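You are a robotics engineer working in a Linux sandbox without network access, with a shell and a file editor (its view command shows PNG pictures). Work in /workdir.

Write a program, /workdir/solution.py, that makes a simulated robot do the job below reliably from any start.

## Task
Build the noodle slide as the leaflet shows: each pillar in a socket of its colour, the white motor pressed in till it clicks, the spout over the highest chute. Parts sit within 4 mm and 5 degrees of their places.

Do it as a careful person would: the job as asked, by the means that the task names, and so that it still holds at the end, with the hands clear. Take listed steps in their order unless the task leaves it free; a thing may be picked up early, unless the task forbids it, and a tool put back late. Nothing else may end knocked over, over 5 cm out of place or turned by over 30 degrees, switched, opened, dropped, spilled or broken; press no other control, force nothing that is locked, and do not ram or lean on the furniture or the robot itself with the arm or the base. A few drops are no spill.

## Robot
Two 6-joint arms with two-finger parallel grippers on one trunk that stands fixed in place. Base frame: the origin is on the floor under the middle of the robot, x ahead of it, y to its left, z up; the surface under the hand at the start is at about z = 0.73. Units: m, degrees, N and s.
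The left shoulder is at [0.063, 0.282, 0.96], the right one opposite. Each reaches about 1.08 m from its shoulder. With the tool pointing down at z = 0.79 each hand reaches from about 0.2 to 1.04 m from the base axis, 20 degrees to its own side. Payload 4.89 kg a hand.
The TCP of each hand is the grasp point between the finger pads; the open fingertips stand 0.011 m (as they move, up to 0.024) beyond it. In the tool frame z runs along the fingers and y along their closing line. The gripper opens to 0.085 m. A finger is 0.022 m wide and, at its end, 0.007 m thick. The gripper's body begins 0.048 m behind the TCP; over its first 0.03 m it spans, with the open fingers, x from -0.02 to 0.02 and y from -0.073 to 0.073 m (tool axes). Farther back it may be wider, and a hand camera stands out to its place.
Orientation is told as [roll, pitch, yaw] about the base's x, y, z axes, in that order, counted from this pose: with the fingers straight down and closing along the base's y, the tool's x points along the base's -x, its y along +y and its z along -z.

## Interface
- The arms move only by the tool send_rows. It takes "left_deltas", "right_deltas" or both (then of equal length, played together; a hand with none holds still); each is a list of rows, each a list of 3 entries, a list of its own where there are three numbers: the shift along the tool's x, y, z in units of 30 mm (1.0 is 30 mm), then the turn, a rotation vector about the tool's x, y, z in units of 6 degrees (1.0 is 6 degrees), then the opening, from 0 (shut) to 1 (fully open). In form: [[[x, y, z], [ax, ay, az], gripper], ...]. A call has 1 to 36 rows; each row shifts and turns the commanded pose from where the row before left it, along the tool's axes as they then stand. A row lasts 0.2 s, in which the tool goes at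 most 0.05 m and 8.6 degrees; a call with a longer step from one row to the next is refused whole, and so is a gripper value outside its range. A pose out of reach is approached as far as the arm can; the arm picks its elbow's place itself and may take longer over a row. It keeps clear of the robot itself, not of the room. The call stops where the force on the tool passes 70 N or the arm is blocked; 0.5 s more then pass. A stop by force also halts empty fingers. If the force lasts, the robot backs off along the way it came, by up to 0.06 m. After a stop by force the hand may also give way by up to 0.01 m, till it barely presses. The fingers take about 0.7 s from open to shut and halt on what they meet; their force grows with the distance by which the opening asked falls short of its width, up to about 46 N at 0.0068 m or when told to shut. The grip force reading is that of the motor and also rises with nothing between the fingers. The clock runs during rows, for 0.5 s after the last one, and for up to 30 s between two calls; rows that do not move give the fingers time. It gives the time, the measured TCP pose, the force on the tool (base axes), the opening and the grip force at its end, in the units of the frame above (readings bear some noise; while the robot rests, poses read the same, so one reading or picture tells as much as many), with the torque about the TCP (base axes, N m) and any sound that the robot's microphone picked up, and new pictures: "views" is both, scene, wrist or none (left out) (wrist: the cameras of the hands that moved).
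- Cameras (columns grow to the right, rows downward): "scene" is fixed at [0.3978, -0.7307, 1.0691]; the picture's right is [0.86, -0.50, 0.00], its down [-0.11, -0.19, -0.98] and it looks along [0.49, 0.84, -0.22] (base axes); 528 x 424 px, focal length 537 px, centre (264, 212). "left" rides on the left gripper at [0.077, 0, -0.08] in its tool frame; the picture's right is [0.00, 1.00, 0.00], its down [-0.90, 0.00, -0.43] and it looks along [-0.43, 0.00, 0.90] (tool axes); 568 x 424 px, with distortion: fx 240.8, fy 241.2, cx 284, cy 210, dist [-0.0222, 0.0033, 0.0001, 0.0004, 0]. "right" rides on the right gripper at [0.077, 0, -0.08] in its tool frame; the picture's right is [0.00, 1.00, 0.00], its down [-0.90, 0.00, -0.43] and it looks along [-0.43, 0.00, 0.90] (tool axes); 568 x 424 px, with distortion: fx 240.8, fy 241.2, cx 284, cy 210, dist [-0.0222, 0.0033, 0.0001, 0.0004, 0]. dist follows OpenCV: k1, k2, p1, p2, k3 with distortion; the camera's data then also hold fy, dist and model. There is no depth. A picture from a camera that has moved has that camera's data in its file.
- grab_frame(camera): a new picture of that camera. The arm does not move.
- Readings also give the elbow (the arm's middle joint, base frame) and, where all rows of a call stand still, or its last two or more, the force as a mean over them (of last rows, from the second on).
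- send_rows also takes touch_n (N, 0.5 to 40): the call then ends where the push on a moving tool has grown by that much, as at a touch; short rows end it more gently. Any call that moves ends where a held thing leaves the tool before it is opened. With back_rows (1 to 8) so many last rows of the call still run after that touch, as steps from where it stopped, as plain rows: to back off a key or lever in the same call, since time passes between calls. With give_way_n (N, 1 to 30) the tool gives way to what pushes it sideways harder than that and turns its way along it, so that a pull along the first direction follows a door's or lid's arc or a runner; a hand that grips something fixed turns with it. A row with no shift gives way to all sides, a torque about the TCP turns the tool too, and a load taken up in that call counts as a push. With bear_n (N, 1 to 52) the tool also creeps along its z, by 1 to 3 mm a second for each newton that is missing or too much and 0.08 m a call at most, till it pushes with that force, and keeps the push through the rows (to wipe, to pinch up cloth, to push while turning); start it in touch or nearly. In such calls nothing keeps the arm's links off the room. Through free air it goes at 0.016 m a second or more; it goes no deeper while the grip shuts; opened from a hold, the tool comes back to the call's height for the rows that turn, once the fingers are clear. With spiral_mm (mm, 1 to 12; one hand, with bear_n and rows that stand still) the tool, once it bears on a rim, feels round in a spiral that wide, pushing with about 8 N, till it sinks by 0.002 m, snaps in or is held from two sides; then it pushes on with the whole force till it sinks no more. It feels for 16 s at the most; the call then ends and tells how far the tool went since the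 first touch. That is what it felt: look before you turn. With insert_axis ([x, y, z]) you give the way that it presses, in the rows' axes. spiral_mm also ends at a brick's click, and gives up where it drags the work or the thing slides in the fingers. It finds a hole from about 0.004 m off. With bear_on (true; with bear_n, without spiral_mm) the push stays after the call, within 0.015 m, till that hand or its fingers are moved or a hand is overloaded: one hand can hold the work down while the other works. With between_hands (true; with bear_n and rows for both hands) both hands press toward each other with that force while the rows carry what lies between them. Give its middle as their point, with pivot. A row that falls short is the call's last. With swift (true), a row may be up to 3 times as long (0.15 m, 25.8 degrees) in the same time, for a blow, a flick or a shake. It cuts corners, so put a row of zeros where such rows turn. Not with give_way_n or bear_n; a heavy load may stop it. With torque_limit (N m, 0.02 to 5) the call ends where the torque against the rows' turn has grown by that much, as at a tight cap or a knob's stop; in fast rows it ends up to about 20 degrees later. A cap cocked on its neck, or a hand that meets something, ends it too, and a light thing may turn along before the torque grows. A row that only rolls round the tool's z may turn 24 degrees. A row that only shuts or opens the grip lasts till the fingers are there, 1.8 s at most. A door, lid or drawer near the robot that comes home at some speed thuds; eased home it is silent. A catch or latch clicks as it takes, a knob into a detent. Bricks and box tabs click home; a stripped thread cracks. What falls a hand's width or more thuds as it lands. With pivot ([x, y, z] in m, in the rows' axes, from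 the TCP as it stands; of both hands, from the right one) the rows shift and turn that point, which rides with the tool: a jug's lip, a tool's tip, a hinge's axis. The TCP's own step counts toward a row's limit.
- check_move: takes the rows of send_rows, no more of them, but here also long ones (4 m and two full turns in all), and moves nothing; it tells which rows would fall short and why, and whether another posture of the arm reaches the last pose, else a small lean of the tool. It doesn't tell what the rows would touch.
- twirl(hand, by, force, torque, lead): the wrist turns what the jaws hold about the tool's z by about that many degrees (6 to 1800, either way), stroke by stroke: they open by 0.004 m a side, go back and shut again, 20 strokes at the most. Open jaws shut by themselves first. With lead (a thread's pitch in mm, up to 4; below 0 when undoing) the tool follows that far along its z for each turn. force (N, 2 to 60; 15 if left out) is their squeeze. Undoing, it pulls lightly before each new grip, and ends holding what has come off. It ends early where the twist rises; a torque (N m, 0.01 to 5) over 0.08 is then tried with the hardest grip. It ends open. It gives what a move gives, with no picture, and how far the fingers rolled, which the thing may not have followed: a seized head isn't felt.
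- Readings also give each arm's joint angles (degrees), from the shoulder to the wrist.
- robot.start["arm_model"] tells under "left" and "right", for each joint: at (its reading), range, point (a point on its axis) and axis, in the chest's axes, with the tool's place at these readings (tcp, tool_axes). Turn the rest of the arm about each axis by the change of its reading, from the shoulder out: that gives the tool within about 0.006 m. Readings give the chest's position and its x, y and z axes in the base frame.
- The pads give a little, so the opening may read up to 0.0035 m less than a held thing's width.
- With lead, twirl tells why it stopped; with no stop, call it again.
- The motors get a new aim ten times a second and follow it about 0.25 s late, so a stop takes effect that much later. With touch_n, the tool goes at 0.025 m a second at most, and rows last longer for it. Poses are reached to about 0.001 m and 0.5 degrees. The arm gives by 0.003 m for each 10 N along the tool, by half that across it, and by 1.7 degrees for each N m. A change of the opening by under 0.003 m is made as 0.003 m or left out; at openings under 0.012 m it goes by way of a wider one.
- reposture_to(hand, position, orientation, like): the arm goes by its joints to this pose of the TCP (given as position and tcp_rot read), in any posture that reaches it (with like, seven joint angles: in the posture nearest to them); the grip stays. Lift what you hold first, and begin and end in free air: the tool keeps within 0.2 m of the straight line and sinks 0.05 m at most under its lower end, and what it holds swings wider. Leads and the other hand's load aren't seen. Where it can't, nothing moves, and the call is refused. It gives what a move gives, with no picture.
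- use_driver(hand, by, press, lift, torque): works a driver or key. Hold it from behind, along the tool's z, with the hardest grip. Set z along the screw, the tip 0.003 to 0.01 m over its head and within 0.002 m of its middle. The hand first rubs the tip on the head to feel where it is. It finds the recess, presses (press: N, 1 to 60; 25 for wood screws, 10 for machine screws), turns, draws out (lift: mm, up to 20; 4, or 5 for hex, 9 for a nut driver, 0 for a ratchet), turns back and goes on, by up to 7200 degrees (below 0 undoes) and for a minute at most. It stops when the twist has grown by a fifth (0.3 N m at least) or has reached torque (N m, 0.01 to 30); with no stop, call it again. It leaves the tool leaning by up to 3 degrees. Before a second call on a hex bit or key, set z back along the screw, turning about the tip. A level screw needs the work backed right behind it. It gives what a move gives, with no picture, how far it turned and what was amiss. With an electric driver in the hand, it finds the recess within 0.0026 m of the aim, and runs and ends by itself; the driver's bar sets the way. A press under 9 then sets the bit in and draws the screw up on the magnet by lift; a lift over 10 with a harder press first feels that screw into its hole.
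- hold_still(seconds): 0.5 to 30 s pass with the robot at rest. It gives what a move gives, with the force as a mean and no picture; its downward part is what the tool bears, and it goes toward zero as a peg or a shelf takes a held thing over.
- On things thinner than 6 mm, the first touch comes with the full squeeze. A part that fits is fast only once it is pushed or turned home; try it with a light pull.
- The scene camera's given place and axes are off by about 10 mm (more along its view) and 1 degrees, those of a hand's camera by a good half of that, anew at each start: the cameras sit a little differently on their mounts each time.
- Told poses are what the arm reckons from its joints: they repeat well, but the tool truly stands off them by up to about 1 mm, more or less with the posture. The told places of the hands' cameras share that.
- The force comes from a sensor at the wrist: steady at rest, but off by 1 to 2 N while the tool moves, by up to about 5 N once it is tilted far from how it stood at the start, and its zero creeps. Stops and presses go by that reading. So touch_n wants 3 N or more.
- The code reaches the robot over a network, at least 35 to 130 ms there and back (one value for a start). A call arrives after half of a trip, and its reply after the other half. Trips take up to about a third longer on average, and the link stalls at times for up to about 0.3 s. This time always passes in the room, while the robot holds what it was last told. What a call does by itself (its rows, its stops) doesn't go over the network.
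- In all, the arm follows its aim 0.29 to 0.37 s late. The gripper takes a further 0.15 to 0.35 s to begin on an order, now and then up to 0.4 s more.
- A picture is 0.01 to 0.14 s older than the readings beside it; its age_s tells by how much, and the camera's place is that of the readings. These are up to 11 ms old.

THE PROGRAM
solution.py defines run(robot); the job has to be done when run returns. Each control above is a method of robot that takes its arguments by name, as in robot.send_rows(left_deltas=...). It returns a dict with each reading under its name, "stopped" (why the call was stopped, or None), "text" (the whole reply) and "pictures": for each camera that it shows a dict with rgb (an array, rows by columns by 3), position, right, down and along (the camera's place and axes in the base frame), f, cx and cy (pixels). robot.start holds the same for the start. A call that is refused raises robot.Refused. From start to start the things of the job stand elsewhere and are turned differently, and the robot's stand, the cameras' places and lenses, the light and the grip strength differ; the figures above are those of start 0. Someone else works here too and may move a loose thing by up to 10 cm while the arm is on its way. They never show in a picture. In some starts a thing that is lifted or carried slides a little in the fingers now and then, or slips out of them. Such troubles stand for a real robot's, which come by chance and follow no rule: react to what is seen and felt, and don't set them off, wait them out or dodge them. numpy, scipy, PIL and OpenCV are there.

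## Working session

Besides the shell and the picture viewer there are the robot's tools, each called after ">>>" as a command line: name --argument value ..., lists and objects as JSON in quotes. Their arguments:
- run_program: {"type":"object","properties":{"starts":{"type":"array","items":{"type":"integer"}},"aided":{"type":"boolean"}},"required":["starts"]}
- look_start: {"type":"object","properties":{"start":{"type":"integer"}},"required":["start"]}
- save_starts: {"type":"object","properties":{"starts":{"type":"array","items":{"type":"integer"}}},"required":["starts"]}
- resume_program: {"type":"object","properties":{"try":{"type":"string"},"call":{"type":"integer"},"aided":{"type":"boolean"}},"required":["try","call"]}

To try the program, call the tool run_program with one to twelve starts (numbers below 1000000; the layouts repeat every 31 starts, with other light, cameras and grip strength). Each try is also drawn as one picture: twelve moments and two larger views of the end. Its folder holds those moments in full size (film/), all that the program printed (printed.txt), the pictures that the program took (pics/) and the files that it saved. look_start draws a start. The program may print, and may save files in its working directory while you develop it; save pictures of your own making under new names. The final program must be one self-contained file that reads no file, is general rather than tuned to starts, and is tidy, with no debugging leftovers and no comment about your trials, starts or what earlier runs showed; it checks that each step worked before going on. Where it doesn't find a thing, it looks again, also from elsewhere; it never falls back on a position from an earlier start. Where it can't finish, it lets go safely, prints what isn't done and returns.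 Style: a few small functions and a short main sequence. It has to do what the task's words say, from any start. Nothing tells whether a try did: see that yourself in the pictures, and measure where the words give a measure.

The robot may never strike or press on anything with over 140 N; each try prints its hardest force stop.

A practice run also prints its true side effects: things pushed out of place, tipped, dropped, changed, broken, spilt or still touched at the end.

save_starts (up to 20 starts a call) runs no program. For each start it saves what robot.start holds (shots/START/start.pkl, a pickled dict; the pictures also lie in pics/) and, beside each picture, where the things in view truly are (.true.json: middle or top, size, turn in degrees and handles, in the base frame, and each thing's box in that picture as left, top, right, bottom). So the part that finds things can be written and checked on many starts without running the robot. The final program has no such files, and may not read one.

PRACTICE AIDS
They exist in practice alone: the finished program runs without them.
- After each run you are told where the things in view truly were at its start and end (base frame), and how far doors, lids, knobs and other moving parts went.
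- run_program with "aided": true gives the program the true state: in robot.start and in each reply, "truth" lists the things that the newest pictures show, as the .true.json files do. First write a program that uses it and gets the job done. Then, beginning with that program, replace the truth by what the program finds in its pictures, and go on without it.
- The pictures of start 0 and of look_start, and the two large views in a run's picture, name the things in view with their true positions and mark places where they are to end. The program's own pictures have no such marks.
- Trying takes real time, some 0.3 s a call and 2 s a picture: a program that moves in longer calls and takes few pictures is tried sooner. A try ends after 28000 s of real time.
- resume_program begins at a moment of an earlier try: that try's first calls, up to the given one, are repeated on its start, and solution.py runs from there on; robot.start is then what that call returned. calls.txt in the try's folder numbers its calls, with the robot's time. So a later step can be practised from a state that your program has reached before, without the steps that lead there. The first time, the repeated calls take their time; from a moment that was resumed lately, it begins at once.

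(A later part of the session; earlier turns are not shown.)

```bash
cd /workdir && cat src/d_view.py src/e_find.py
```

```text
# ---------------------------------------------------------------- pictures and fitting shapes to them

TONE_AXES = np.float32([[1, -1, 0], [0, 1, -1], [1 / 3, 1 / 3, 1 / 3]]).T
COLOURS = {  # mean and spread of log(red / green), log(green / blue) and log brightness, less those of the table
    "wood": ((0.02, 0.04, -0.2), (0.11, 0.18, 0.7)),
    "cream": ((-0.18, -0.12, 0.3), (0.06, 0.12, 0.45)), "white": ((-0.19, -0.33, 0.2), (0.08, 0.13, 0.5)),
    "green": ((-0.42, 0.55, -0.5), (0.17, 0.35, 0.7)), "red": ((0.75, 0, -0.6), (0.25, 0.35, 0.7)),
    "blue": ((-0.55, -0.9, -0.35), (0.2, 0.27, 0.7)), "yellow": ((0, 1.1, -0.3), (0.13, 0.45, 0.7)),
    "black": ((-0.14, -0.25, -1.1), (0.12, 0.2, 0.45))}
TABLE_SPOTS = np.mgrid[0.6:1.05:0.015, -0.45:0.55:0.015, TABLE_Z:TABLE_Z + 0.01].reshape(3, -1).T
SURVEY_VIEWS = 9
GRAIN = 0.04


class View:
    """A picture of a hand camera, freed of distortion, with the hand's own fingers masked."""

    def __init__(self, picture, hand):
        self.hand, self.tool = hand, hand.pose
        self.focal = np.array([picture["f"], picture["fy"]])
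        self.centre = np.array([picture["cx"], picture["cy"]]) - 0.5
        self.lens = np.vstack([np.c_[np.diag(self.focal), self.centre], UP])
        self.rgb = cv2.GaussianBlur(cv2.undistort(picture["rgb"], self.lens, np.array(picture["dist"])), (0, 0), 0.5)
        self.open = self.unhidden(hand_hull(hand.width))
        self.colours, self.grain = self.classify(), self.directions()

    def unhidden(self, hull):
        """Marks the pixels that look past the hand."""
        height, width = self.rgb.shape[:2]
        pixels = np.mgrid[1.5:width:4, 1.5:height:4].T
        rays = unit(np.dstack([(pixels - self.centre) / self.focal, np.ones(pixels.shape[:2])]))
        hull = hull[hull[:, 0] < 0.04]
        centres = carried(np.linalg.inv(self.hand.mount), hull[:, :3])
        hidden = (rays @ centres.T > np.sqrt(length(centres) ** 2 - (hull[:, 3] + 0.0015) ** 2)).any(-1)
        return np.pad(cv2.resize(np.uint8(~hidden), (width, height))[4:-4, 4:-4], 4)

    def classify(self):
        """For each colour of the kit, how likely each pixel shows it, judged against the wood of the table."""
        tones = np.log(self.rgb + np.float32(6)) @ TONE_AXES
        table = self.sample(self.open, self.project(TABLE_SPOTS)[0]) > 0
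        self.hand.tints.append(self.sample(tones, self.project(TABLE_SPOTS[table])[0]))
        tones[..., :2] -= np.median(np.vstack(self.hand.tints[:SURVEY_VIEWS]), 0)[:2]
        light = np.where(self.open, tones[..., 2], np.median(tones[self.open > 0, 2]))
        light = cv2.medianBlur((40 * light[::4, ::4]).astype(np.uint8), 41)
        tones[..., 2] -= cv2.resize(light, self.open.shape[::-1]) / np.float32(40)
        odds = {name: np.exp(-0.5 * (((tones - np.float32(mean)) / np.float32(spread)) ** 2) @ np.ones(3, np.float32))
                for name, (mean, spread) in COLOURS.items()}
        total = sum(odds.values()) + 0.02
        shares = {name: value / total for name, value in odds.items()}
        smooth = cv2.GaussianBlur(tones[..., 2], (0, 0), 0.8)
        shares["rim"] = cv2.blur(np.minimum(cv2.morphologyEx(smooth, cv2.MORPH_GRADIENT, np.ones((3, 3))) / 0.3, 1) ** 2, (3, 3))
        shares["paper"] = shares["white"] + shares["cream"]
        shares["brown"] = (shares["wood"] + shares["black"]) * np.clip(-tones[..., 2] / 0.5, 0, 1)
        return {name: (255 * share).astype(np.uint8) for name, share in shares.items()}

    def directions(self):
        """Cosine and sine of twice the direction across each pixel's edge, scaled down where that is faint."""
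        tones = cv2.GaussianBlur(np.log(self.rgb + np.float32(10)) @ TONE_AXES, (0, 0), 0.7)
        dx, dy = (cv2.Sobel(tones, -1, *order, scale=1 / 8) for order in ((1, 0), (0, 1)))
        xx, yy, xy = ((a * b) @ np.ones(3, np.float32) for a, b in ((dx, dx), (dy, dy), (dx, dy)))
        return (np.dstack([xx - yy, 2 * xy]) * (127 * self.open / (xx + yy + GRAIN ** 2))[..., None]).astype(np.int8)

    @property
    def camera(self):
        return self.tool @ self.hand.mount

    def project(self, points):
        camera = self.camera
        local = (points - camera[:3, 3]) @ camera[:3, :3]
        depth = np.maximum(local[..., 2], 1e-3)
        return local[..., :2] / depth[..., None] * self.focal + self.centre, depth

    @staticmethod
    def sample(image, pixels):
        column, row = (np.clip(pixels[..., i] + 0.5, 0, image.shape[1 - i] - 1).astype(int) for i in (0, 1))
        return image[row, column]

    def edges(self, thing, solids):
        """Points and tangents, in the thing's frame, of those of its edges that are in sight."""
        eye = self.camera[:3, 3]
        points, tangents = thing.outline(carried(np.linalg.inv(thing.pose), eye)[0])
        rays = carried(thing.pose, points) - eye
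        inside = self.sample(self.open, self.project(rays + eye)[0]) > 0
        points, tangents, rays = points[inside], tangents[inside], rays[inside]
        aside = 0.0004 * unit(np.cross(rays, tangents @ thing.pose[:3, :3].T))
        free = np.maximum(*(cast(eye, unit(rays + step), solids)[0] for step in (aside, -aside))) > length(rays) - 0.0012
        return points[free], tangents[free]

    def contrast(self, pixels, normals, reach):
        """Steps along the normals, and the change of colour at each."""
        steps = np.arange(-reach - 1, reach + 1.1, 0.5)
        across = pixels[:, None] + steps[:, None] * normals[:, None]
        spots = (across + np.array([-1.0, 0.0, 1.0])[:, None, None, None] * (normals[:, None, ::-1] * (1, -1))).astype(np.float32)
        profile = sum(cv2.remap(self.rgb, spot, None, cv2.INTER_LINEAR, borderMode=cv2.BORDER_REPLICATE) / 3 for spot in spots) + 10
        change = (profile[:, 2:] - profile[:, :-2]) / profile.mean(1, keepdims=True)
        return steps[1:-1], length(change - 0.5 * change.mean(2, keepdims=True))

    def match(self, points, tangents, reach):
        """For edge points: how far the picture's edge lies off (px), how sure that is, and px per m of shift."""
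        pixels = self.project(points)[0]
        normals = unit(self.project(points + 1e-4 * tangents)[0] - pixels)[:, ::-1] * (1, -1)
        pull = np.stack([((self.project(points + 1e-5 * axis)[0] - pixels) * normals).sum(1) for axis in np.eye(3)], 1) / 1e-5
        steps, change = self.contrast(pixels, normals, reach)
        peaks = (change[:, 1:-1] >= change[:, 2:]) & (change[:, 1:-1] > change[:, :-2])
        likely = common_shift(normals, change, reach) if reach > 3 else 0
        merit = peaks * np.sqrt(change[:, 1:-1]) * np.exp(-1.4 * ((steps[1:-1] - likely) / min(reach, 3)) ** 2)
        best = merit.argmax(1) + 1
        before, at, after = (change[np.arange(len(best)), best + k] for k in (-1, 0, 1))
        off = steps[best] + np.clip(0.25 * (before - after) / np.minimum(before - 2 * at + after, -1e-9), -0.5, 0.5)
        return off, peaks.any(1) * np.clip((at - 0.02) / 0.06, 0, 1), pull


def common_shift(normals, change, reach):
    """The shift in the picture that suits all edge points best, told along their normals."""
    shifts = np.mgrid[-reach:reach + 1, -reach:reach + 1].reshape(2, -1).T
    shifts = shifts[length(shifts) <= reach]
    along = normals @ shifts.T
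    votes = np.take_along_axis(np.minimum(change, 0.2), np.rint(2 * (along + reach + 0.5)).astype(int), 1).sum(0)
    return along[:, [np.argmax(votes * np.exp(-0.15 * (length(shifts) / reach) ** 2))]]


def levers(pose, points, pull):
    """How edges move in the picture per mm of shift and per degree of turn about the axes of a pose."""
    points, pull = (points - pose[:3, 3]) @ pose[:3, :3], pull @ pose[:3, :3]
    return np.c_[pull * MM, np.radians(np.cross(points, pull))]


def robust_step(slopes, misses, trust, doubt, moved, scale):
    """The change of parameters that best explains the misses, given their doubt and how far they have moved."""
    step, prior = np.zeros(len(doubt)), (EDGE_NOISE / doubt) ** 2
    for _ in range(6):
        weighted = slopes.T * trust / (1 + ((misses - slopes @ step) / scale) ** 2)
        step = np.linalg.solve(weighted @ slopes + np.diag(prior), weighted @ misses - prior * moved)
    return step


EDGE_NOISE = 1.0
MOUNT_DOUBT = (6, 6, 6, 0.8, 0.8, 0.8)


def fit(thing, views, others, doubt, reaches=(5, 3, 2, 2), pivot=np.eye(4), hand=None):
    """Moves a thing about a pivot in it, and a hand's camera if given, till its edges match the pictures.

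    Returns the share of its edges that the pictures bear out."""
    doubt = np.array(tuple(doubt) + (MOUNT_DOUBT if hand else ()), float) + 1e-3
    moved = np.zeros(len(doubt))
    for index, reach in enumerate(reaches):
        if index % 2 == 0:
            sights = [(view, *view.edges(thing, others + thing.solids)) for view in views]
        terms = []
        for view, points, tangents in sights:
            if len(points):
                points = carried(thing.pose, points)
                off, trust, pull = view.match(points, tangents @ thing.pose[:3, :3].T, reach)
                slopes = np.c_[levers(thing.pose @ pivot, points, pull), -levers(view.camera, points, pull)]
                terms.append((slopes[:, :len(doubt)], off, trust))
        if not terms:
            return 0.0
        slopes, off, trust = (np.concatenate(column) for column in zip(*terms))
        step = robust_step(slopes, off, trust, doubt, moved, 0.25 * min(reach, 6))
        moved += step
        thing.pose = thing.pose @ pivot @ frame(step[:3], step[3:6]) @ np.linalg.inv(pivot)
        if hand:
            hand.mount = hand.mount @ frame(step[6:9], step[9:])
    return (trust * np.exp(-((off - slopes @ step) / 0.9) ** 2)).sum() / (len(off) + 10)


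# ---------------------------------------------------------------- finding things

CELL, MAP_CORNER, MAP_SHAPE, MAP_RIM = 0.004, np.array([0.35, -0.75]), (225, 400), 70
RESTING_DOUBT = (8, 8, 0.5, 0.5, 0.5, 6)


def solids_of(things, *but):
    return [solid for thing in things if thing not in but for solid in thing.solids]


def agreement(thing, views, others):
    """How well the pictures show the thing's colours where they should; 0 to 1, or None if it is not in sight."""
    if not thing.swatches:
        return 1.0
    solids = thing.solids + others
    points = carried(thing.pose, np.vstack([rows[:60, 0] for rows in thing.swatches.values()]))
    seen = {colour: [] for colour in thing.swatches}
    for view in views:
        eye, pixels = view.camera[:3, 3], view.project(points)[0]
        reach, index = cast(eye, unit(points - eye), solids)
        shown = (reach < FAR) & (index < len(thing.shape)) & (view.sample(view.open, pixels) > 0)
        colours = np.array([solid.colour for solid in solids])[index]
        for colour in seen:
            seen[colour] += list(view.sample(view.colours[colour], pixels[shown & (colours == colour)]) / 255)
    shares = [np.mean(values) + 0.01 for values in seen.values() if len(values) > 4]
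    return np.exp(np.mean(np.log(shares))) if shares else None


class ColourMap:
    """Level slices of space, telling how well the pictures agree on a colour there that no known thing explains."""

    def __init__(self, views, known):
        self.views, self.slices = views, {}
        hulls = [corners(solid) for solid in known if solid.role != "paint" and solid.colour not in ("wood", "board")]
        self.free = [view.open.copy() for view in views]
        for view, free in zip(views, self.free):
            for hull in hulls:
                pixels, depth = view.project(hull)
                if depth.min() > 0.02:
                    outline = cv2.convexHull(np.rint(pixels).astype(np.int32))
                    cv2.polylines(cv2.fillConvexPoly(free, outline, 0), [outline], True, 0, 2)

    def slice(self, colour, level):
        if (colour, level) not in self.slices:
            total, count = np.zeros(MAP_SHAPE, np.float32), np.full(MAP_SHAPE, 1.5, np.float32)
            plane = np.array([[0, CELL, MAP_CORNER[0]], [CELL, 0, MAP_CORNER[1]], [0, 0, level * CELL], [0, 0, 1]])
            for view, free in zip(self.views, self.free):
                warp = view.lens @ np.linalg.inv(view.camera)[:3] @ plane
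                ahead = np.add.outer(np.arange(MAP_SHAPE[0]) * warp[2, 1], np.arange(MAP_SHAPE[1]) * warp[2, 0]) + warp[2, 2] > 0.05
                seen, value = (cv2.warpPerspective(image, warp, MAP_SHAPE[::-1], flags=cv2.WARP_INVERSE_MAP)
                               for image in (free, view.colours[colour]))
                count += seen * ahead
                total += seen * ahead * value
            self.slices[colour, level] = np.pad(total / count / 255, MAP_RIM)
        return self.slices[colour, level]

    def likeness(self, thing, pose):
        """For each cell, how much it looks as if the thing, turned and raised as in the pose, had its middle there."""
        factors = []
        for colour, rows in thing.swatches.items():
            points = carried(pose, rows[rows[:, 1] @ pose[2, :3] > 0.6, 0][:24]) - carried(pose, thing.middle) * (1, 1, 0)
            if len(points) > 2:
                cells = np.rint(points / CELL).astype(int) + (MAP_RIM, MAP_RIM, 0)
                factors.append(sum(self.slice(colour, z)[x:x + MAP_SHAPE[0], y:y + MAP_SHAPE[1]] for x, y, z in cells) / len(cells))
        score = np.prod(factors, 0) ** (1 / len(factors))
        return score - 0.7 * cv2.blur(score, (int(1.5 * thing.size / CELL) | 1,) * 2)

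    def candidates(self, thing, rests, count):
        """The likeliest poses of the thing, best first."""
        found = []
        for rest in rests:
            upright = thing.round and abs(rest[2, 2]) > 0.99
            turns = spins(1 if upright else int(np.clip(thing.size / 0.002, 16, 60)))
            for pose in turns[angle(turns[:, :3, 0], RING[0]) <= thing.leeway] @ shifted(rest, TABLE_Z * UP):
                score = self.likeness(thing, pose)
                peaks = np.argwhere((score == cv2.dilate(score, np.ones((7, 7)))) & (score > max(0.02, 0.4 * score.max())))
                for cell in peaks[np.argsort(-score[tuple(peaks.T)])[:count]]:
                    shift = MAP_CORNER + cell * CELL - carried(pose, thing.middle)[0, :2]
                    found.append((score[tuple(cell)], shifted(pose, (*shift, 0))))
        return [pose for _, pose in sorted(found, key=lambda pair: -pair[0])]


def settle(thing, views, others, doubt, reaches=(6, 4, 2, 2)):
    """Fits the thing about its middle, in the base's axes. Returns how well edges and colours bear it out."""
    pivot = np.eye(4)
    pivot[:3, :3], pivot[:3, 3] = thing.pose[:3, :3].T, thing.middle
    support = fit(thing, views, others, doubt, reaches, pivot)
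    return support * np.sqrt(agreement(thing, views, others) or 0)


def nudge(thing, views, others):
    """Slides and turns the thing a little on the table, to where its edges suit all pictures best."""
    steps = np.mgrid[-20:21:2, -20:21:2, -4:5].reshape(3, -1).T
    steps = steps[(steps[:, 2] == 0) | (not thing.round or thing.pose[2, 2] < 0.99)] * (1, 1, np.degrees(0.003 / thing.size))
    scores = np.zeros(len(steps))
    for view in views:
        points, tangents = view.edges(thing, others + thing.solids)
        points, tangents = carried(thing.pose, points[::len(points) // 120 + 1]), tangents[::len(points) // 120 + 1] @ thing.pose[:3, :3].T
        pixels = view.project(points)[0]
        moves = [np.array([MM, 0, 0]), np.array([0, MM, 0]), np.radians(np.cross(UP, points - thing.centre)), MM * tangents]
        *slopes, along = (view.project(points + move)[0] - pixels for move in moves)
        doubled = 2 * np.arctan2(along[:, 1], along[:, 0])
        grain = view.sample(view.grain, pixels + np.tensordot(steps, slopes, 1))
        scores -= grain[..., 0] @ np.cos(doubled) + grain[..., 1] @ np.sin(doubled)
    x, y, turn = steps[scores.argmax()]
    thing.pose = shifted(frame((x, y, 0), turn * UP) @ shifted(thing.pose, -thing.centre), thing.centre)


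def facing(views, point, count):
    """The views that show a point best."""
    def merit(view):
        pixel, depth = view.project(point)
        return (0.1 + view.sample(view.open, pixel)) / depth / (1 + (length(pixel - view.centre) / 250) ** 4)
    return sorted(views, key=merit, reverse=True)[:count]


def search(things, views, others, rests, tries=8, least=0.17):
    """Looks all over the pictures for things of one kind, and gives a pose to each one that it finds."""
    for thing in things:
        known = others + solids_of(things)
        tried, best = [], (least, None)
        for pose in ColourMap(views, known).candidates(thing, rests, tries):
            marks = carried(pose, thing.middle + thing.size * np.array([0 * UP, UP, (not thing.round, 0, 0)]))
            if distance(marks[0], known) < 0.004 or any(length(marks - old).max() < 0.01 + 0.2 * thing.size for old in tried):
                continue
            tried.append(marks)
            thing.pose = pose
            nudge(thing, facing(views, thing.centre, 6), known)
            merit = settle(thing, facing(views, thing.centre, 6), known, RESTING_DOUBT)
            if merit > best[0] and distance(thing.centre, known) > 0.004:
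                best = merit, thing.pose
            if len(tried) == tries:
                break
        thing.merit, thing.pose = best
        if thing.pose is None:
            return


def find_rack(rack, feet, views, others):
    """Puts the rack where most of its holes lie under the feet of the parts and its edges show best."""
    holes, options = np.array([place for place, _ in rack.holes]) * (MM, MM, 0), {}
    for (a, b), (p, q) in itertools.product(itertools.combinations(feet, 2), itertools.permutations(holes, 2)):
        if abs(length((b - a)[:2]) - length(q - p)) < 0.005:
            pose = frame(turn=np.degrees(np.arctan2(*(b - a)[1::-1]) - np.arctan2(*(q - p)[1::-1])) * UP)
            pose = shifted(pose, ((a + b) / 2 - carried(pose, (p + q) / 2)[0]) * (1, 1, 0) + TABLE_Z * UP)
            misses = length((carried(pose, holes)[:, None] - feet)[..., :2])
            key = tuple(np.where(misses.min(0) < 0.008, misses.argmin(0), -1))
            options[key] = min(options.get(key, (np.inf,)), (np.minimum(misses.min(0), 0.008).sum(), pose), key=lambda pair: pair[0])
    best = FOUND, None
    for _, pose in sorted(options.values(), key=lambda pair: pair[0])[:6]:
        rack.pose = pose
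        merit = settle(rack, facing(views, rack.centre, 8), others, (4, 4, 1, 0.1, 0.1, 2))
        best = max(best, (merit, rack.pose), key=lambda pair: pair[0])
    rack.merit, rack.pose = best


FOUND = 0.17
```

```bash
cd /workdir && cat src/f_plan.py src/g_hand.py src/h_site.py
```

```text
# ---------------------------------------------------------------- planning

TABLE = box((350, -1000, 0), (1600, 1000, TABLE_Z / MM), "board", role="filler")
HOVER, LIFT = 0.06, 0.014
SLACKS = (0.018, 0.008)  # by how much the open fingers are wider than the part: as a rule, and in tight places


def backed(tools, by):
    return shifted(tools, -by * tools[..., :3, 2])


def room(arm, joints, hull, solids, up_to=0.04):
    """The least gap between the solids and the hand or arm, for each set of joint angles."""
    tools, links = arm.chain(joints)
    centres = np.concatenate([carried(tools, hull[:, :3]), links], 1)
    return clearance(centres, np.append(hull[:, 3], LINK_RADII + 0.01), solids, up_to)


def guarded_hull(opening):
    """The hand's hull, wider by a margin that grows from the fingertips back."""
    hull = hand_hull(opening)
    hull[:, 3] += np.clip((-0.008 - hull[:, 2]) * 0.08, 0, 0.007)
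    return hull


def tool_costs(arm, tools, width, slack, rise, solids):
    """The cost of taking a part or leaving it at each pose of the tool; inf where that can't be."""
    stages = [(tools, width + slack), (tools, width), (shifted(tools, rise * UP), width),
              (backed(tools, HOVER), width + slack), (backed(tools, HOVER / 2), width + slack)]
    joints = arm.joints(np.array([tools_ for tools_, _ in stages]))
    alive = np.flatnonzero(arm.allowed(joints).all(0) & (np.ptp(joints, axis=0).max(1) < 0.8))
    gaps = np.full(len(tools), 0.012)
    for (_, opening), stage in zip(stages, joints):
        gaps[alive] = np.minimum(gaps[alive], room(arm, stage[alive], guarded_hull(opening), solids, 0.012))
        alive = alive[gaps[alive] > 0.0005]
    elbow, bend, roll = joints[..., 2].min(0), joints[0, :, 4], joints[0, :, 5]
    strain = 3 * np.maximum(1 - elbow / 0.6, 0) + 0.5 * np.cos(bend) ** 2 + 0.15 * roll ** 2 + 2 * (1 + tools[:, 2, 2])
    costs = np.full(len(tools), np.inf)
    costs[alive] = (strain + 3 * (1 - gaps / 0.012) ** 2)[alive]
    return costs


def grip_costs(arm, part, poses, grips, slack, solids):
    """The cost of each grip for each pose of the part."""
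    costs = np.empty((len(poses), len(grips)))
    for width in set(grips["width"]):
        tools = (poses[:, None] @ grips["pose"][grips["width"] == width]).reshape(-1, 4, 4)
        costs[:, grips["width"] == width] = tool_costs(arm, tools, width, slack, part.depth + LIFT, solids).reshape(len(poses), -1)
    return costs


def leg(arm, start, end):
    """Joint angles from start to end, in steps of a third of what the tool may do in a row."""
    tools = arm.chain(np.linspace(start, end, 9))[0]
    steps = max(length(np.diff(tools[:, :3, 3], axis=0)).max() / 0.015, length(turn_between(tools[:-1], tools[1:])).max() / 2.6)
    return np.linspace(start, end, int(8 * steps) + 2)


def stepping_stones(arm, ends, dice):
    """Joint angles of the two ends of a way, of poses above them and of others high over the table."""
    tools = [shifted(tool, rise * UP + pull * unit((arm.base - tool[:3, 3]) * (1, 1, 0)))
             for tool in ends for rise in (0.04, 0.09, 0.15, 0.22, 0.3) for pull in (0, 0.25 * rise, 0.7 * rise)]
    tools += [backed(tool, by) for tool in ends for by in (0.05, 0.12)]
    for _ in range(16):
        tool = ends[dice.integers(2)] @ frame(turn=dice.normal(0, 15, 3))
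        tool[:3, 3] = dice.uniform((0.45, -0.4, 0.95), (0.85, 0.5, 1.3))
        tools.append(tool)
    joints = arm.joints(np.array(tools))
    return np.vstack([arm.joints(np.array(ends)), joints[arm.allowed(joints)]])


def route(arm, start, goal, hull, solids, dice):
    """Tool poses, one for each row, along a short way with room to spare."""
    nodes = stepping_stones(arm, [start, goal], dice)
    gaps = room(arm, nodes, hull, solids)
    least = min(0.002, gaps[:2].min() - 0.001)
    nodes = nodes[gaps > least]
    costs = 0.15 + length((nodes[:, None] - nodes) * (1, 1, 0.6, 0.4, 0.4, 0.2))
    legs = {}
    while True:
        spent, before = dijkstra(costs, indices=1, return_predecessors=True)
        if np.isinf(spent[0]):
            raise Trouble("no free way for the arm")
        path = [0]
        while path[-1] != 1:
            path.append(before[path[-1]])
        pairs = list(zip(path, path[1:]))
        fresh = [pair for pair in pairs if pair not in legs]
        if not fresh:
            break
        for a, b in fresh:
            joints = leg(arm, nodes[a], nodes[b])
            gaps = room(arm, joints, hull, solids)
            costs[a, b] = costs[b, a] = costs[a, b] + 0.12 * ((1 - gaps / 0.04) ** 2).sum() if gaps.min() > least else np.inf
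            legs[a, b], legs[b, a] = (joints, gaps), (joints[::-1], gaps[::-1])
    poses = []
    for joints, gaps in (legs[pair] for pair in pairs):
        index = 0
        while index < len(joints) - 1:
            index = min(index + int(np.clip(gaps[index:index + 5].min() / 0.009, 1, 3)), len(joints) - 1)
            poses.append(arm.chain(joints[index])[0])
        poses += poses[-1:] * (1 if gaps[-1] > 0.03 else 2)
    return poses


def viewpoints(point, away):
    """Camera poses from which a point shows above the fingers."""
    leans = [np.eye(4)] + [spin @ frame(turn=(0, lean, 0)) for lean in (18, 36, 54) for spin in spins(10)]
    aimed = np.array([lean @ TOOL_DOWN @ frame((0, 0, -share * away / MM)) for share in (1, 1.3, 1.7) for lean in leans])
    return shifted(aimed[:, None] @ spins(12) @ frame(turn=(-12, 0, 0)), point)


def view_costs(hand, cameras, points, blinds, earlier):
    """How poor each camera pose is for seeing the points anew. Also gives the joint angles."""
    point, eyes = points.mean(0), cameras[:, 0, :3, 3]
    hidden = [np.mean(cast(eye, unit(points - eye), blinds)[0] < length(points - eye) - 0.003) for eye in eyes]
    away = length(eyes - point)
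    costs = (6 * np.array(hidden) + 3 * np.log(away / away.min()) + (angle(eyes - point, UP) / 50) ** 2)[:, None]
    tools = cameras @ np.linalg.inv(hand.mount)
    for view in earlier:
        if view.sample(view.open, view.project(point)[0]):
            same_side = np.exp(-(angle(eyes - point, view.camera[:3, 3] - point) / 25) ** 2)
            same_turn = np.exp(-(angle(tools[..., :3, 1], view.tool[:3, 1]) / 55) ** 2) * (view.hand is hand)
            costs = costs + 2 * (same_side[:, None] + same_turn) * min(1, 1.3 * away.min() / length(view.camera[:3, 3] - point)) ** 2
    joints = hand.arm.joints(tools)
    costs = costs + length((joints - hand.arm.joints(hand.pose)) * (1, 1, 0.6, 0.6, 0.6, 0.3)) + 2 * (1 + tools[..., 2, 2])
    return np.where(hand.arm.allowed(joints) & (joints[..., 2] > 0.3), costs, np.inf).ravel(), joints.reshape(-1, 6)


# ---------------------------------------------------------------- moving a hand

class Hand:
    """An arm with its gripper and camera. Its pose is that of the tool."""

    def __init__(self, robot, side):
        self.robot, self.side, self.arm = robot, side, Arm(side, robot.start)
        self.home = frame((450, 600 if side == "left" else -600, 1150)) @ TOOL_DOWN
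        self.mount, self.tuned, self.tints = CAMERA_MOUNT, False, []
        self.opening, self.clicked = FULL_OPENING, False
        self.held = self.span = self.slack = None
        self.read(robot.start)

    def read(self, reply):
        self.pose = np.eye(4)
        self.pose[:3, :3] = Rotation.from_euler("xyz", reply[self.side + "_tcp_rot"], degrees=True).as_matrix() @ TOOL_DOWN[:3, :3]
        self.pose[:3, 3] = reply[self.side + "_position"]
        self.width, self.force = reply[self.side + "_width"], np.array(reply[self.side + "_contact_force"])
        self.clicked |= "snap" in reply["text"] or "click" in reply["text"]

    def picture(self):
        return View(self.robot.grab_frame(camera=self.side)["pictures"][self.side], self)

    def send(self, poses, **options):
        """Leads the tool through the poses, one in each row. Returns why it was stopped, or None."""
        poses = np.array([self.pose, *poses])
        shifts = np.einsum("ni,nij->nj", np.diff(poses[:, :3, 3], axis=0), poses[:-1, :3, :3]) / 0.03
        turns = turn_between(poses[:-1], poses[1:]) / 6
        rows = [[shift, turn, self.opening / FULL_OPENING] for shift, turn in zip(shifts.round(5).tolist(), turns.round(5).tolist())]
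        for first in range(0, len(rows), 36):
            try:
                reply = self.robot.send_rows(**{self.side + "_deltas": rows[first:first + 36]}, **options)
            except self.robot.Refused as refusal:
                raise Trouble(f"a move was refused: {refusal}") from refusal
            self.read(reply)
            if reply["stopped"]:
                return reply["stopped"]
        return None

    def follow(self, poses):
        stopped = self.send(poses)
        if stopped or length(self.pose[:3, 3] - poses[-1][:3, 3]) > 0.008:
            raise Trouble(f"the {self.side} hand did not arrive: {stopped or 'out of reach'}")

    def line(self, goal, step):
        """Poses along the straight way to the goal, and two more to come to rest."""
        shift, turn = goal[:3, 3] - self.pose[:3, 3], turn_between(self.pose, goal)
        count = int(max(length(shift) / step, length(turn) / 4)) + 1
        shares = np.minimum(np.arange(1, count + 3) / count, 1)[:, None]
        return list(shifted(self.pose @ frame(turn=shares * turn), shares * shift))

    def move(self, goal, step=0.015):
        self.follow(self.line(goal, step))

    def adjust(self, goal):
        """Moves to a goal nearby, unless the tool is as good as there."""
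        for _ in range(2):
            if length(goal[:3, 3] - self.pose[:3, 3]) > 0.0006 or length(turn_between(self.pose, goal)) > 0.3:
                self.move(goal, 0.005)

    def feel(self, goal, force, step):
        """Goes straight toward the goal till it pushes with the force. Returns how far short it ended."""
        self.send(self.line(goal, step), touch_n=force)
        return length(goal[:3, 3] - self.pose[:3, 3])

    def bear_down(self, force, rows, **options):
        self.send([self.pose] * rows, bear_n=force, insert_axis=(-self.pose[2, :3]).tolist(), **options)

    def ease(self, unloaded):
        """Gives way till the force is as it was in free air."""
        for _ in range(4):
            if length(self.force - unloaded) > 4:
                self.send([shifted(self.pose, 0.0002 * (self.force - unloaded))] * 2)

    def set_fingers(self, opening):
        self.opening = opening
        if abs(opening - self.width) > 0.002:
            self.send([self.pose] * 5)

    def hull(self):
        """Spheres that fill the hand and what it holds, in the tool's frame."""
        hull = guarded_hull(self.width)
        if self.held:
            hull = np.vstack([hull, np.c_[carried(self.held.local, self.held.hull[:, :3]), self.held.hull[:, 3]]])
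        return hull

    def withdraw(self, opening):
        """Opens the fingers and draws them back."""
        self.set_fingers(opening)
        self.move(backed(self.pose, HOVER), 0.01)

    def let_go(self):
        part, self.held = self.held, None
        part.ride(None)
        self.withdraw(self.span + self.slack)


# ---------------------------------------------------------------- the table and what is known of it

SURE, SURE_CLOSE = 0.3, 0.25
LEVEL_DOUBT = (4, 4, 1, 0, 0, 2)


class Site:
    """The hands and the things, and ways to get about and look at them."""

    def __init__(self, robot):
        self.hands = [Hand(robot, side) for side in ("right", "left")]
        self.kit, self.dice = make_kit(), np.random.default_rng(0)
        self.tub = self.kit["tub"][0]
        self.racks = [make_rack("pillar rack", (-254, -115, 0), (26, 115, RACK_TOP), RACK_HOLES),
                      make_rack("chute rack", (-130, -75, 0), (130, 75, CHUTE_RACK_TOP), CHUTE_HOLES)]
        self.things = [thing for group in self.kit.values() for thing in group] + self.racks
        self.area = self.lost_at = None

    def solids(self, *but):
        return [TABLE] + solids_of(self.things, *but)

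    def loose(self):
        return [thing for thing in self.things if isinstance(thing, Part) and thing.pose is not None and thing.carrier is None]

    def obstacles(self, hand, *but):
        other = self.hands[hand is self.hands[0]]
        return self.solids(hand.held, *but) + [rod(130, -30, 500, "any", shifted(np.eye(4), other.home[:3, 3]))]

    def headroom(self):
        """A block that stands for everything that is not found yet."""
        tops = [carried(rest, thing.points)[:, 2].max() for thing in self.things if thing.pose is None for rest in thing.rests]
        return TABLE._replace(high=TABLE.high + max(tops + [0.055]) * UP)

    def free_spots(self, part, rest):
        """Points of the table, between the things as they first stood, where the part has room when resting in this way."""
        grid = np.mgrid[self.area[0, 0]:self.area[1, 0]:0.01, self.area[0, 1]:self.area[1, 1]:0.01, TABLE_Z:TABLE_Z + 0.001].reshape(3, -1).T
        footprint = length(((part.points - part.middle) @ rest[:3, :3].T)[:, :2]).max()
        gaps = distance(grid + 0.01 * UP, solids_of(self.things, part), 0.2) - footprint
        spots = []
        for index in np.argsort(length(grid[:, :2] - (0.6, 0)) - 8 * np.minimum(gaps, 0.07)):
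            if gaps[index] > 0.025 and len(spots) < 10 and all(length(grid[index] - spot) > 0.09 for spot in spots):
                spots.append(grid[index])
        return spots

    def travel(self, hand, goal, opening=None):
        """Takes the hand to the goal, with the other hand out of the way."""
        other = self.hands[hand is self.hands[0]]
        if goal is not hand.home and length(other.pose[:3, 3] - other.home[:3, 3]) > 0.02:
            self.travel(other, other.home)
        solids, block, hull = self.obstacles(hand), self.headroom(), hand.hull()
        if opening and opening < hand.width:
            hand.set_fingers(opening)
            hull = hand.hull()
        if room(hand.arm, hand.arm.joints(np.array([hand.pose, goal])), hull, [block]).min() > 0:
            solids.append(block)
        hand.follow(route(hand.arm, hand.pose, goal, hull, solids, self.dice))
        if opening:
            hand.set_fingers(opening)

    def look(self, hands, points, away, earlier, but=(), ceiling=None):
        """A new picture of the points, from a side that the earlier ones lack; by the first hand that can take it."""
        cameras = viewpoints(points.mean(0), away)
        for hand in hands:
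            costs, joints = view_costs(hand, cameras, points, self.solids(hand.held, *but), earlier)
            hull = hand.hull() if hand.held else np.vstack([hand.hull(), guarded_hull(FULL_OPENING)])
            solids = self.obstacles(hand) + [ceiling or self.headroom()]
            order = np.argsort(costs)[:np.isfinite(costs).sum()]
            for batch in np.split(order, range(60, len(order), 60)):
                roomy = batch[room(hand.arm, joints[batch], hull, solids) > 0.015]
                if len(roomy):
                    self.travel(hand, hand.arm.chain(joints[roomy[0]])[0], None if hand.held else FULL_OPENING)
                    return hand.picture()
        raise Trouble("no place to look from")

    def look_at(self, hands, thing, away, earlier):
        low = TABLE._replace(high=TABLE.high + 0.06 * UP)
        points = carried(thing.pose, thing.points[thing.points @ thing.pose[2, :3] >= thing.middle @ thing.pose[2, :3]][::3])
        return self.look(hands, points, away, earlier, [thing], low)

    def sweep(self, hand, places, away, views):
        for x, y in places:
            if (y > 0.08) == (hand.side == "left"):
                views.append(self.look([hand], (x, y, TABLE_Z + 0.03) + 0.09 * RING[::4], away, views))

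    def calibrate(self, hand, views):
        """Finds how the hand's camera really sits, from its pictures of the tub."""
        own = [view for view in views if view.hand is hand]
        return fit(self.tub, own, self.solids(self.tub), (10, 10, 1, 0, 0, 3), (16, 10, 6, 4, 3, 2, 2), hand=hand) > 0.5

    def get_acquainted(self, start):
        """Finds the tub from high up, tunes both cameras on it and then finds everything else."""
        views = [View(start["pictures"][hand.side], hand) for hand in self.hands]
        for hand in self.hands:
            hand.move(shifted(hand.pose, max(1.07 - hand.pose[2, 3], 0) * UP), 0.03)
        for hand in self.hands * 3:
            self.sweep(hand, [(0.75, 0.4), (0.8, 0.12), (0.75, -0.3), (0.8, 0.0)], 0.36, views)
            if self.tub.pose is None:
                search([self.tub], views, [], self.tub.rests, 4, 0.1)
            if self.tub.pose is not None:
                for _ in range(3):
                    views.append(self.look([hand], carried(self.tub.pose, 0.1 * RING[::4] + 0.04 * UP), 0.3, views))
                hand.tuned = self.calibrate(hand, views)
                if not hand.tuned:
                    hand.mount, self.tub.pose = CAMERA_MOUNT, None
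            if self.tub.pose is not None and all(hand.tuned for hand in self.hands):
                break
        else:
            raise Trouble("the tub was not found")
        self.take_stock(views, ("leaflet", "black", "blue", "white"))
        views = self.survey(views)
        for hand in self.hands:
            self.calibrate(hand, views)
        self.mark_area()

    def mark_area(self):
        points = np.vstack([carried(thing.pose, thing.points) for thing in self.things if thing.pose is not None])
        self.area = np.array([points.min(0) + 0.015, points.max(0) - 0.015])

    def take_stock(self, views, kinds, fallen=False):
        """Checks the loose things against the pictures, and searches them for those that are not where they were."""
        for kind in kinds:
            for thing in self.kit[kind]:
                if thing.pose is not None and thing.carrier is None:
                    doubt = LEVEL_DOUBT if thing is self.tub else RESTING_DOUBT
                    thing.merit = settle(thing, facing(views, thing.centre, 6), self.solids(thing), doubt)
                    if thing.merit < SURE:
                        thing.local = None
        for kind in kinds:
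            lost = [thing for thing in self.kit[kind] if thing.local is None]
            if lost:
                search(lost, views, self.solids(), lost[0].rests + lost[0].falls * fallen)

    def survey(self, views=(), fallen=False):
        """Looks the whole table over, from new sides each time, until nothing is missing."""
        views = list(views)
        places = [(x, y) for x, ys in ((0.62, (-0.05, -0.38, 0.2, 0.5)), (0.97, (-0.4, -0.08, 0.5, 0.2))) for y in ys]
        for attempt in range(3):
            for hand in sorted(self.hands, key=lambda hand: -length(hand.pose[:3, 3] - hand.home[:3, 3])):
                self.sweep(hand, places, 0.27, views)
            self.take_stock(views, self.kit, fallen or attempt > 0)
            if all(thing.pose is not None for thing in self.things if thing not in self.racks):
                break
        self.find_racks(views)
        return views

    def lose(self, part):
        self.lost_at = part.centre * (1, 1, 0) + (TABLE_Z + 0.03) * UP
        if part.carrier in self.hands:
            part.carrier.held = None
        part.pose = None

    def find(self, part):
        """Looks for a lost part, first round where it was last and then all over."""
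        views = []
        if self.lost_at is not None:
            hands = sorted(self.hands, key=lambda hand: length(hand.pose[:3, 3] - self.lost_at))
            for _ in range(4):
                views.append(self.look(hands, self.lost_at + 0.08 * RING[::4], 0.22, views))
            search([part], views, self.solids(), part.rests + part.falls, least=SURE)
        if part.pose is None:
            self.survey(views, fallen=True)
        if part.pose is None:
            raise Trouble("it is not to be found")

    def find_racks(self, views):
        for rack, kinds, feet in zip(self.racks, (("riser", *SOCKETS), ("chute",)), ([0], [-0.035, 0.035])):
            if rack.pose is None:
                standing = [thing for kind in kinds for thing in self.kit[kind] if thing.pose is not None and thing.carrier is None]
                feet = [carried(thing.pose, np.array([x, 0, 0]))[0] for thing in standing for x in feet]
                find_rack(rack, np.array(feet), views, self.solids())
```

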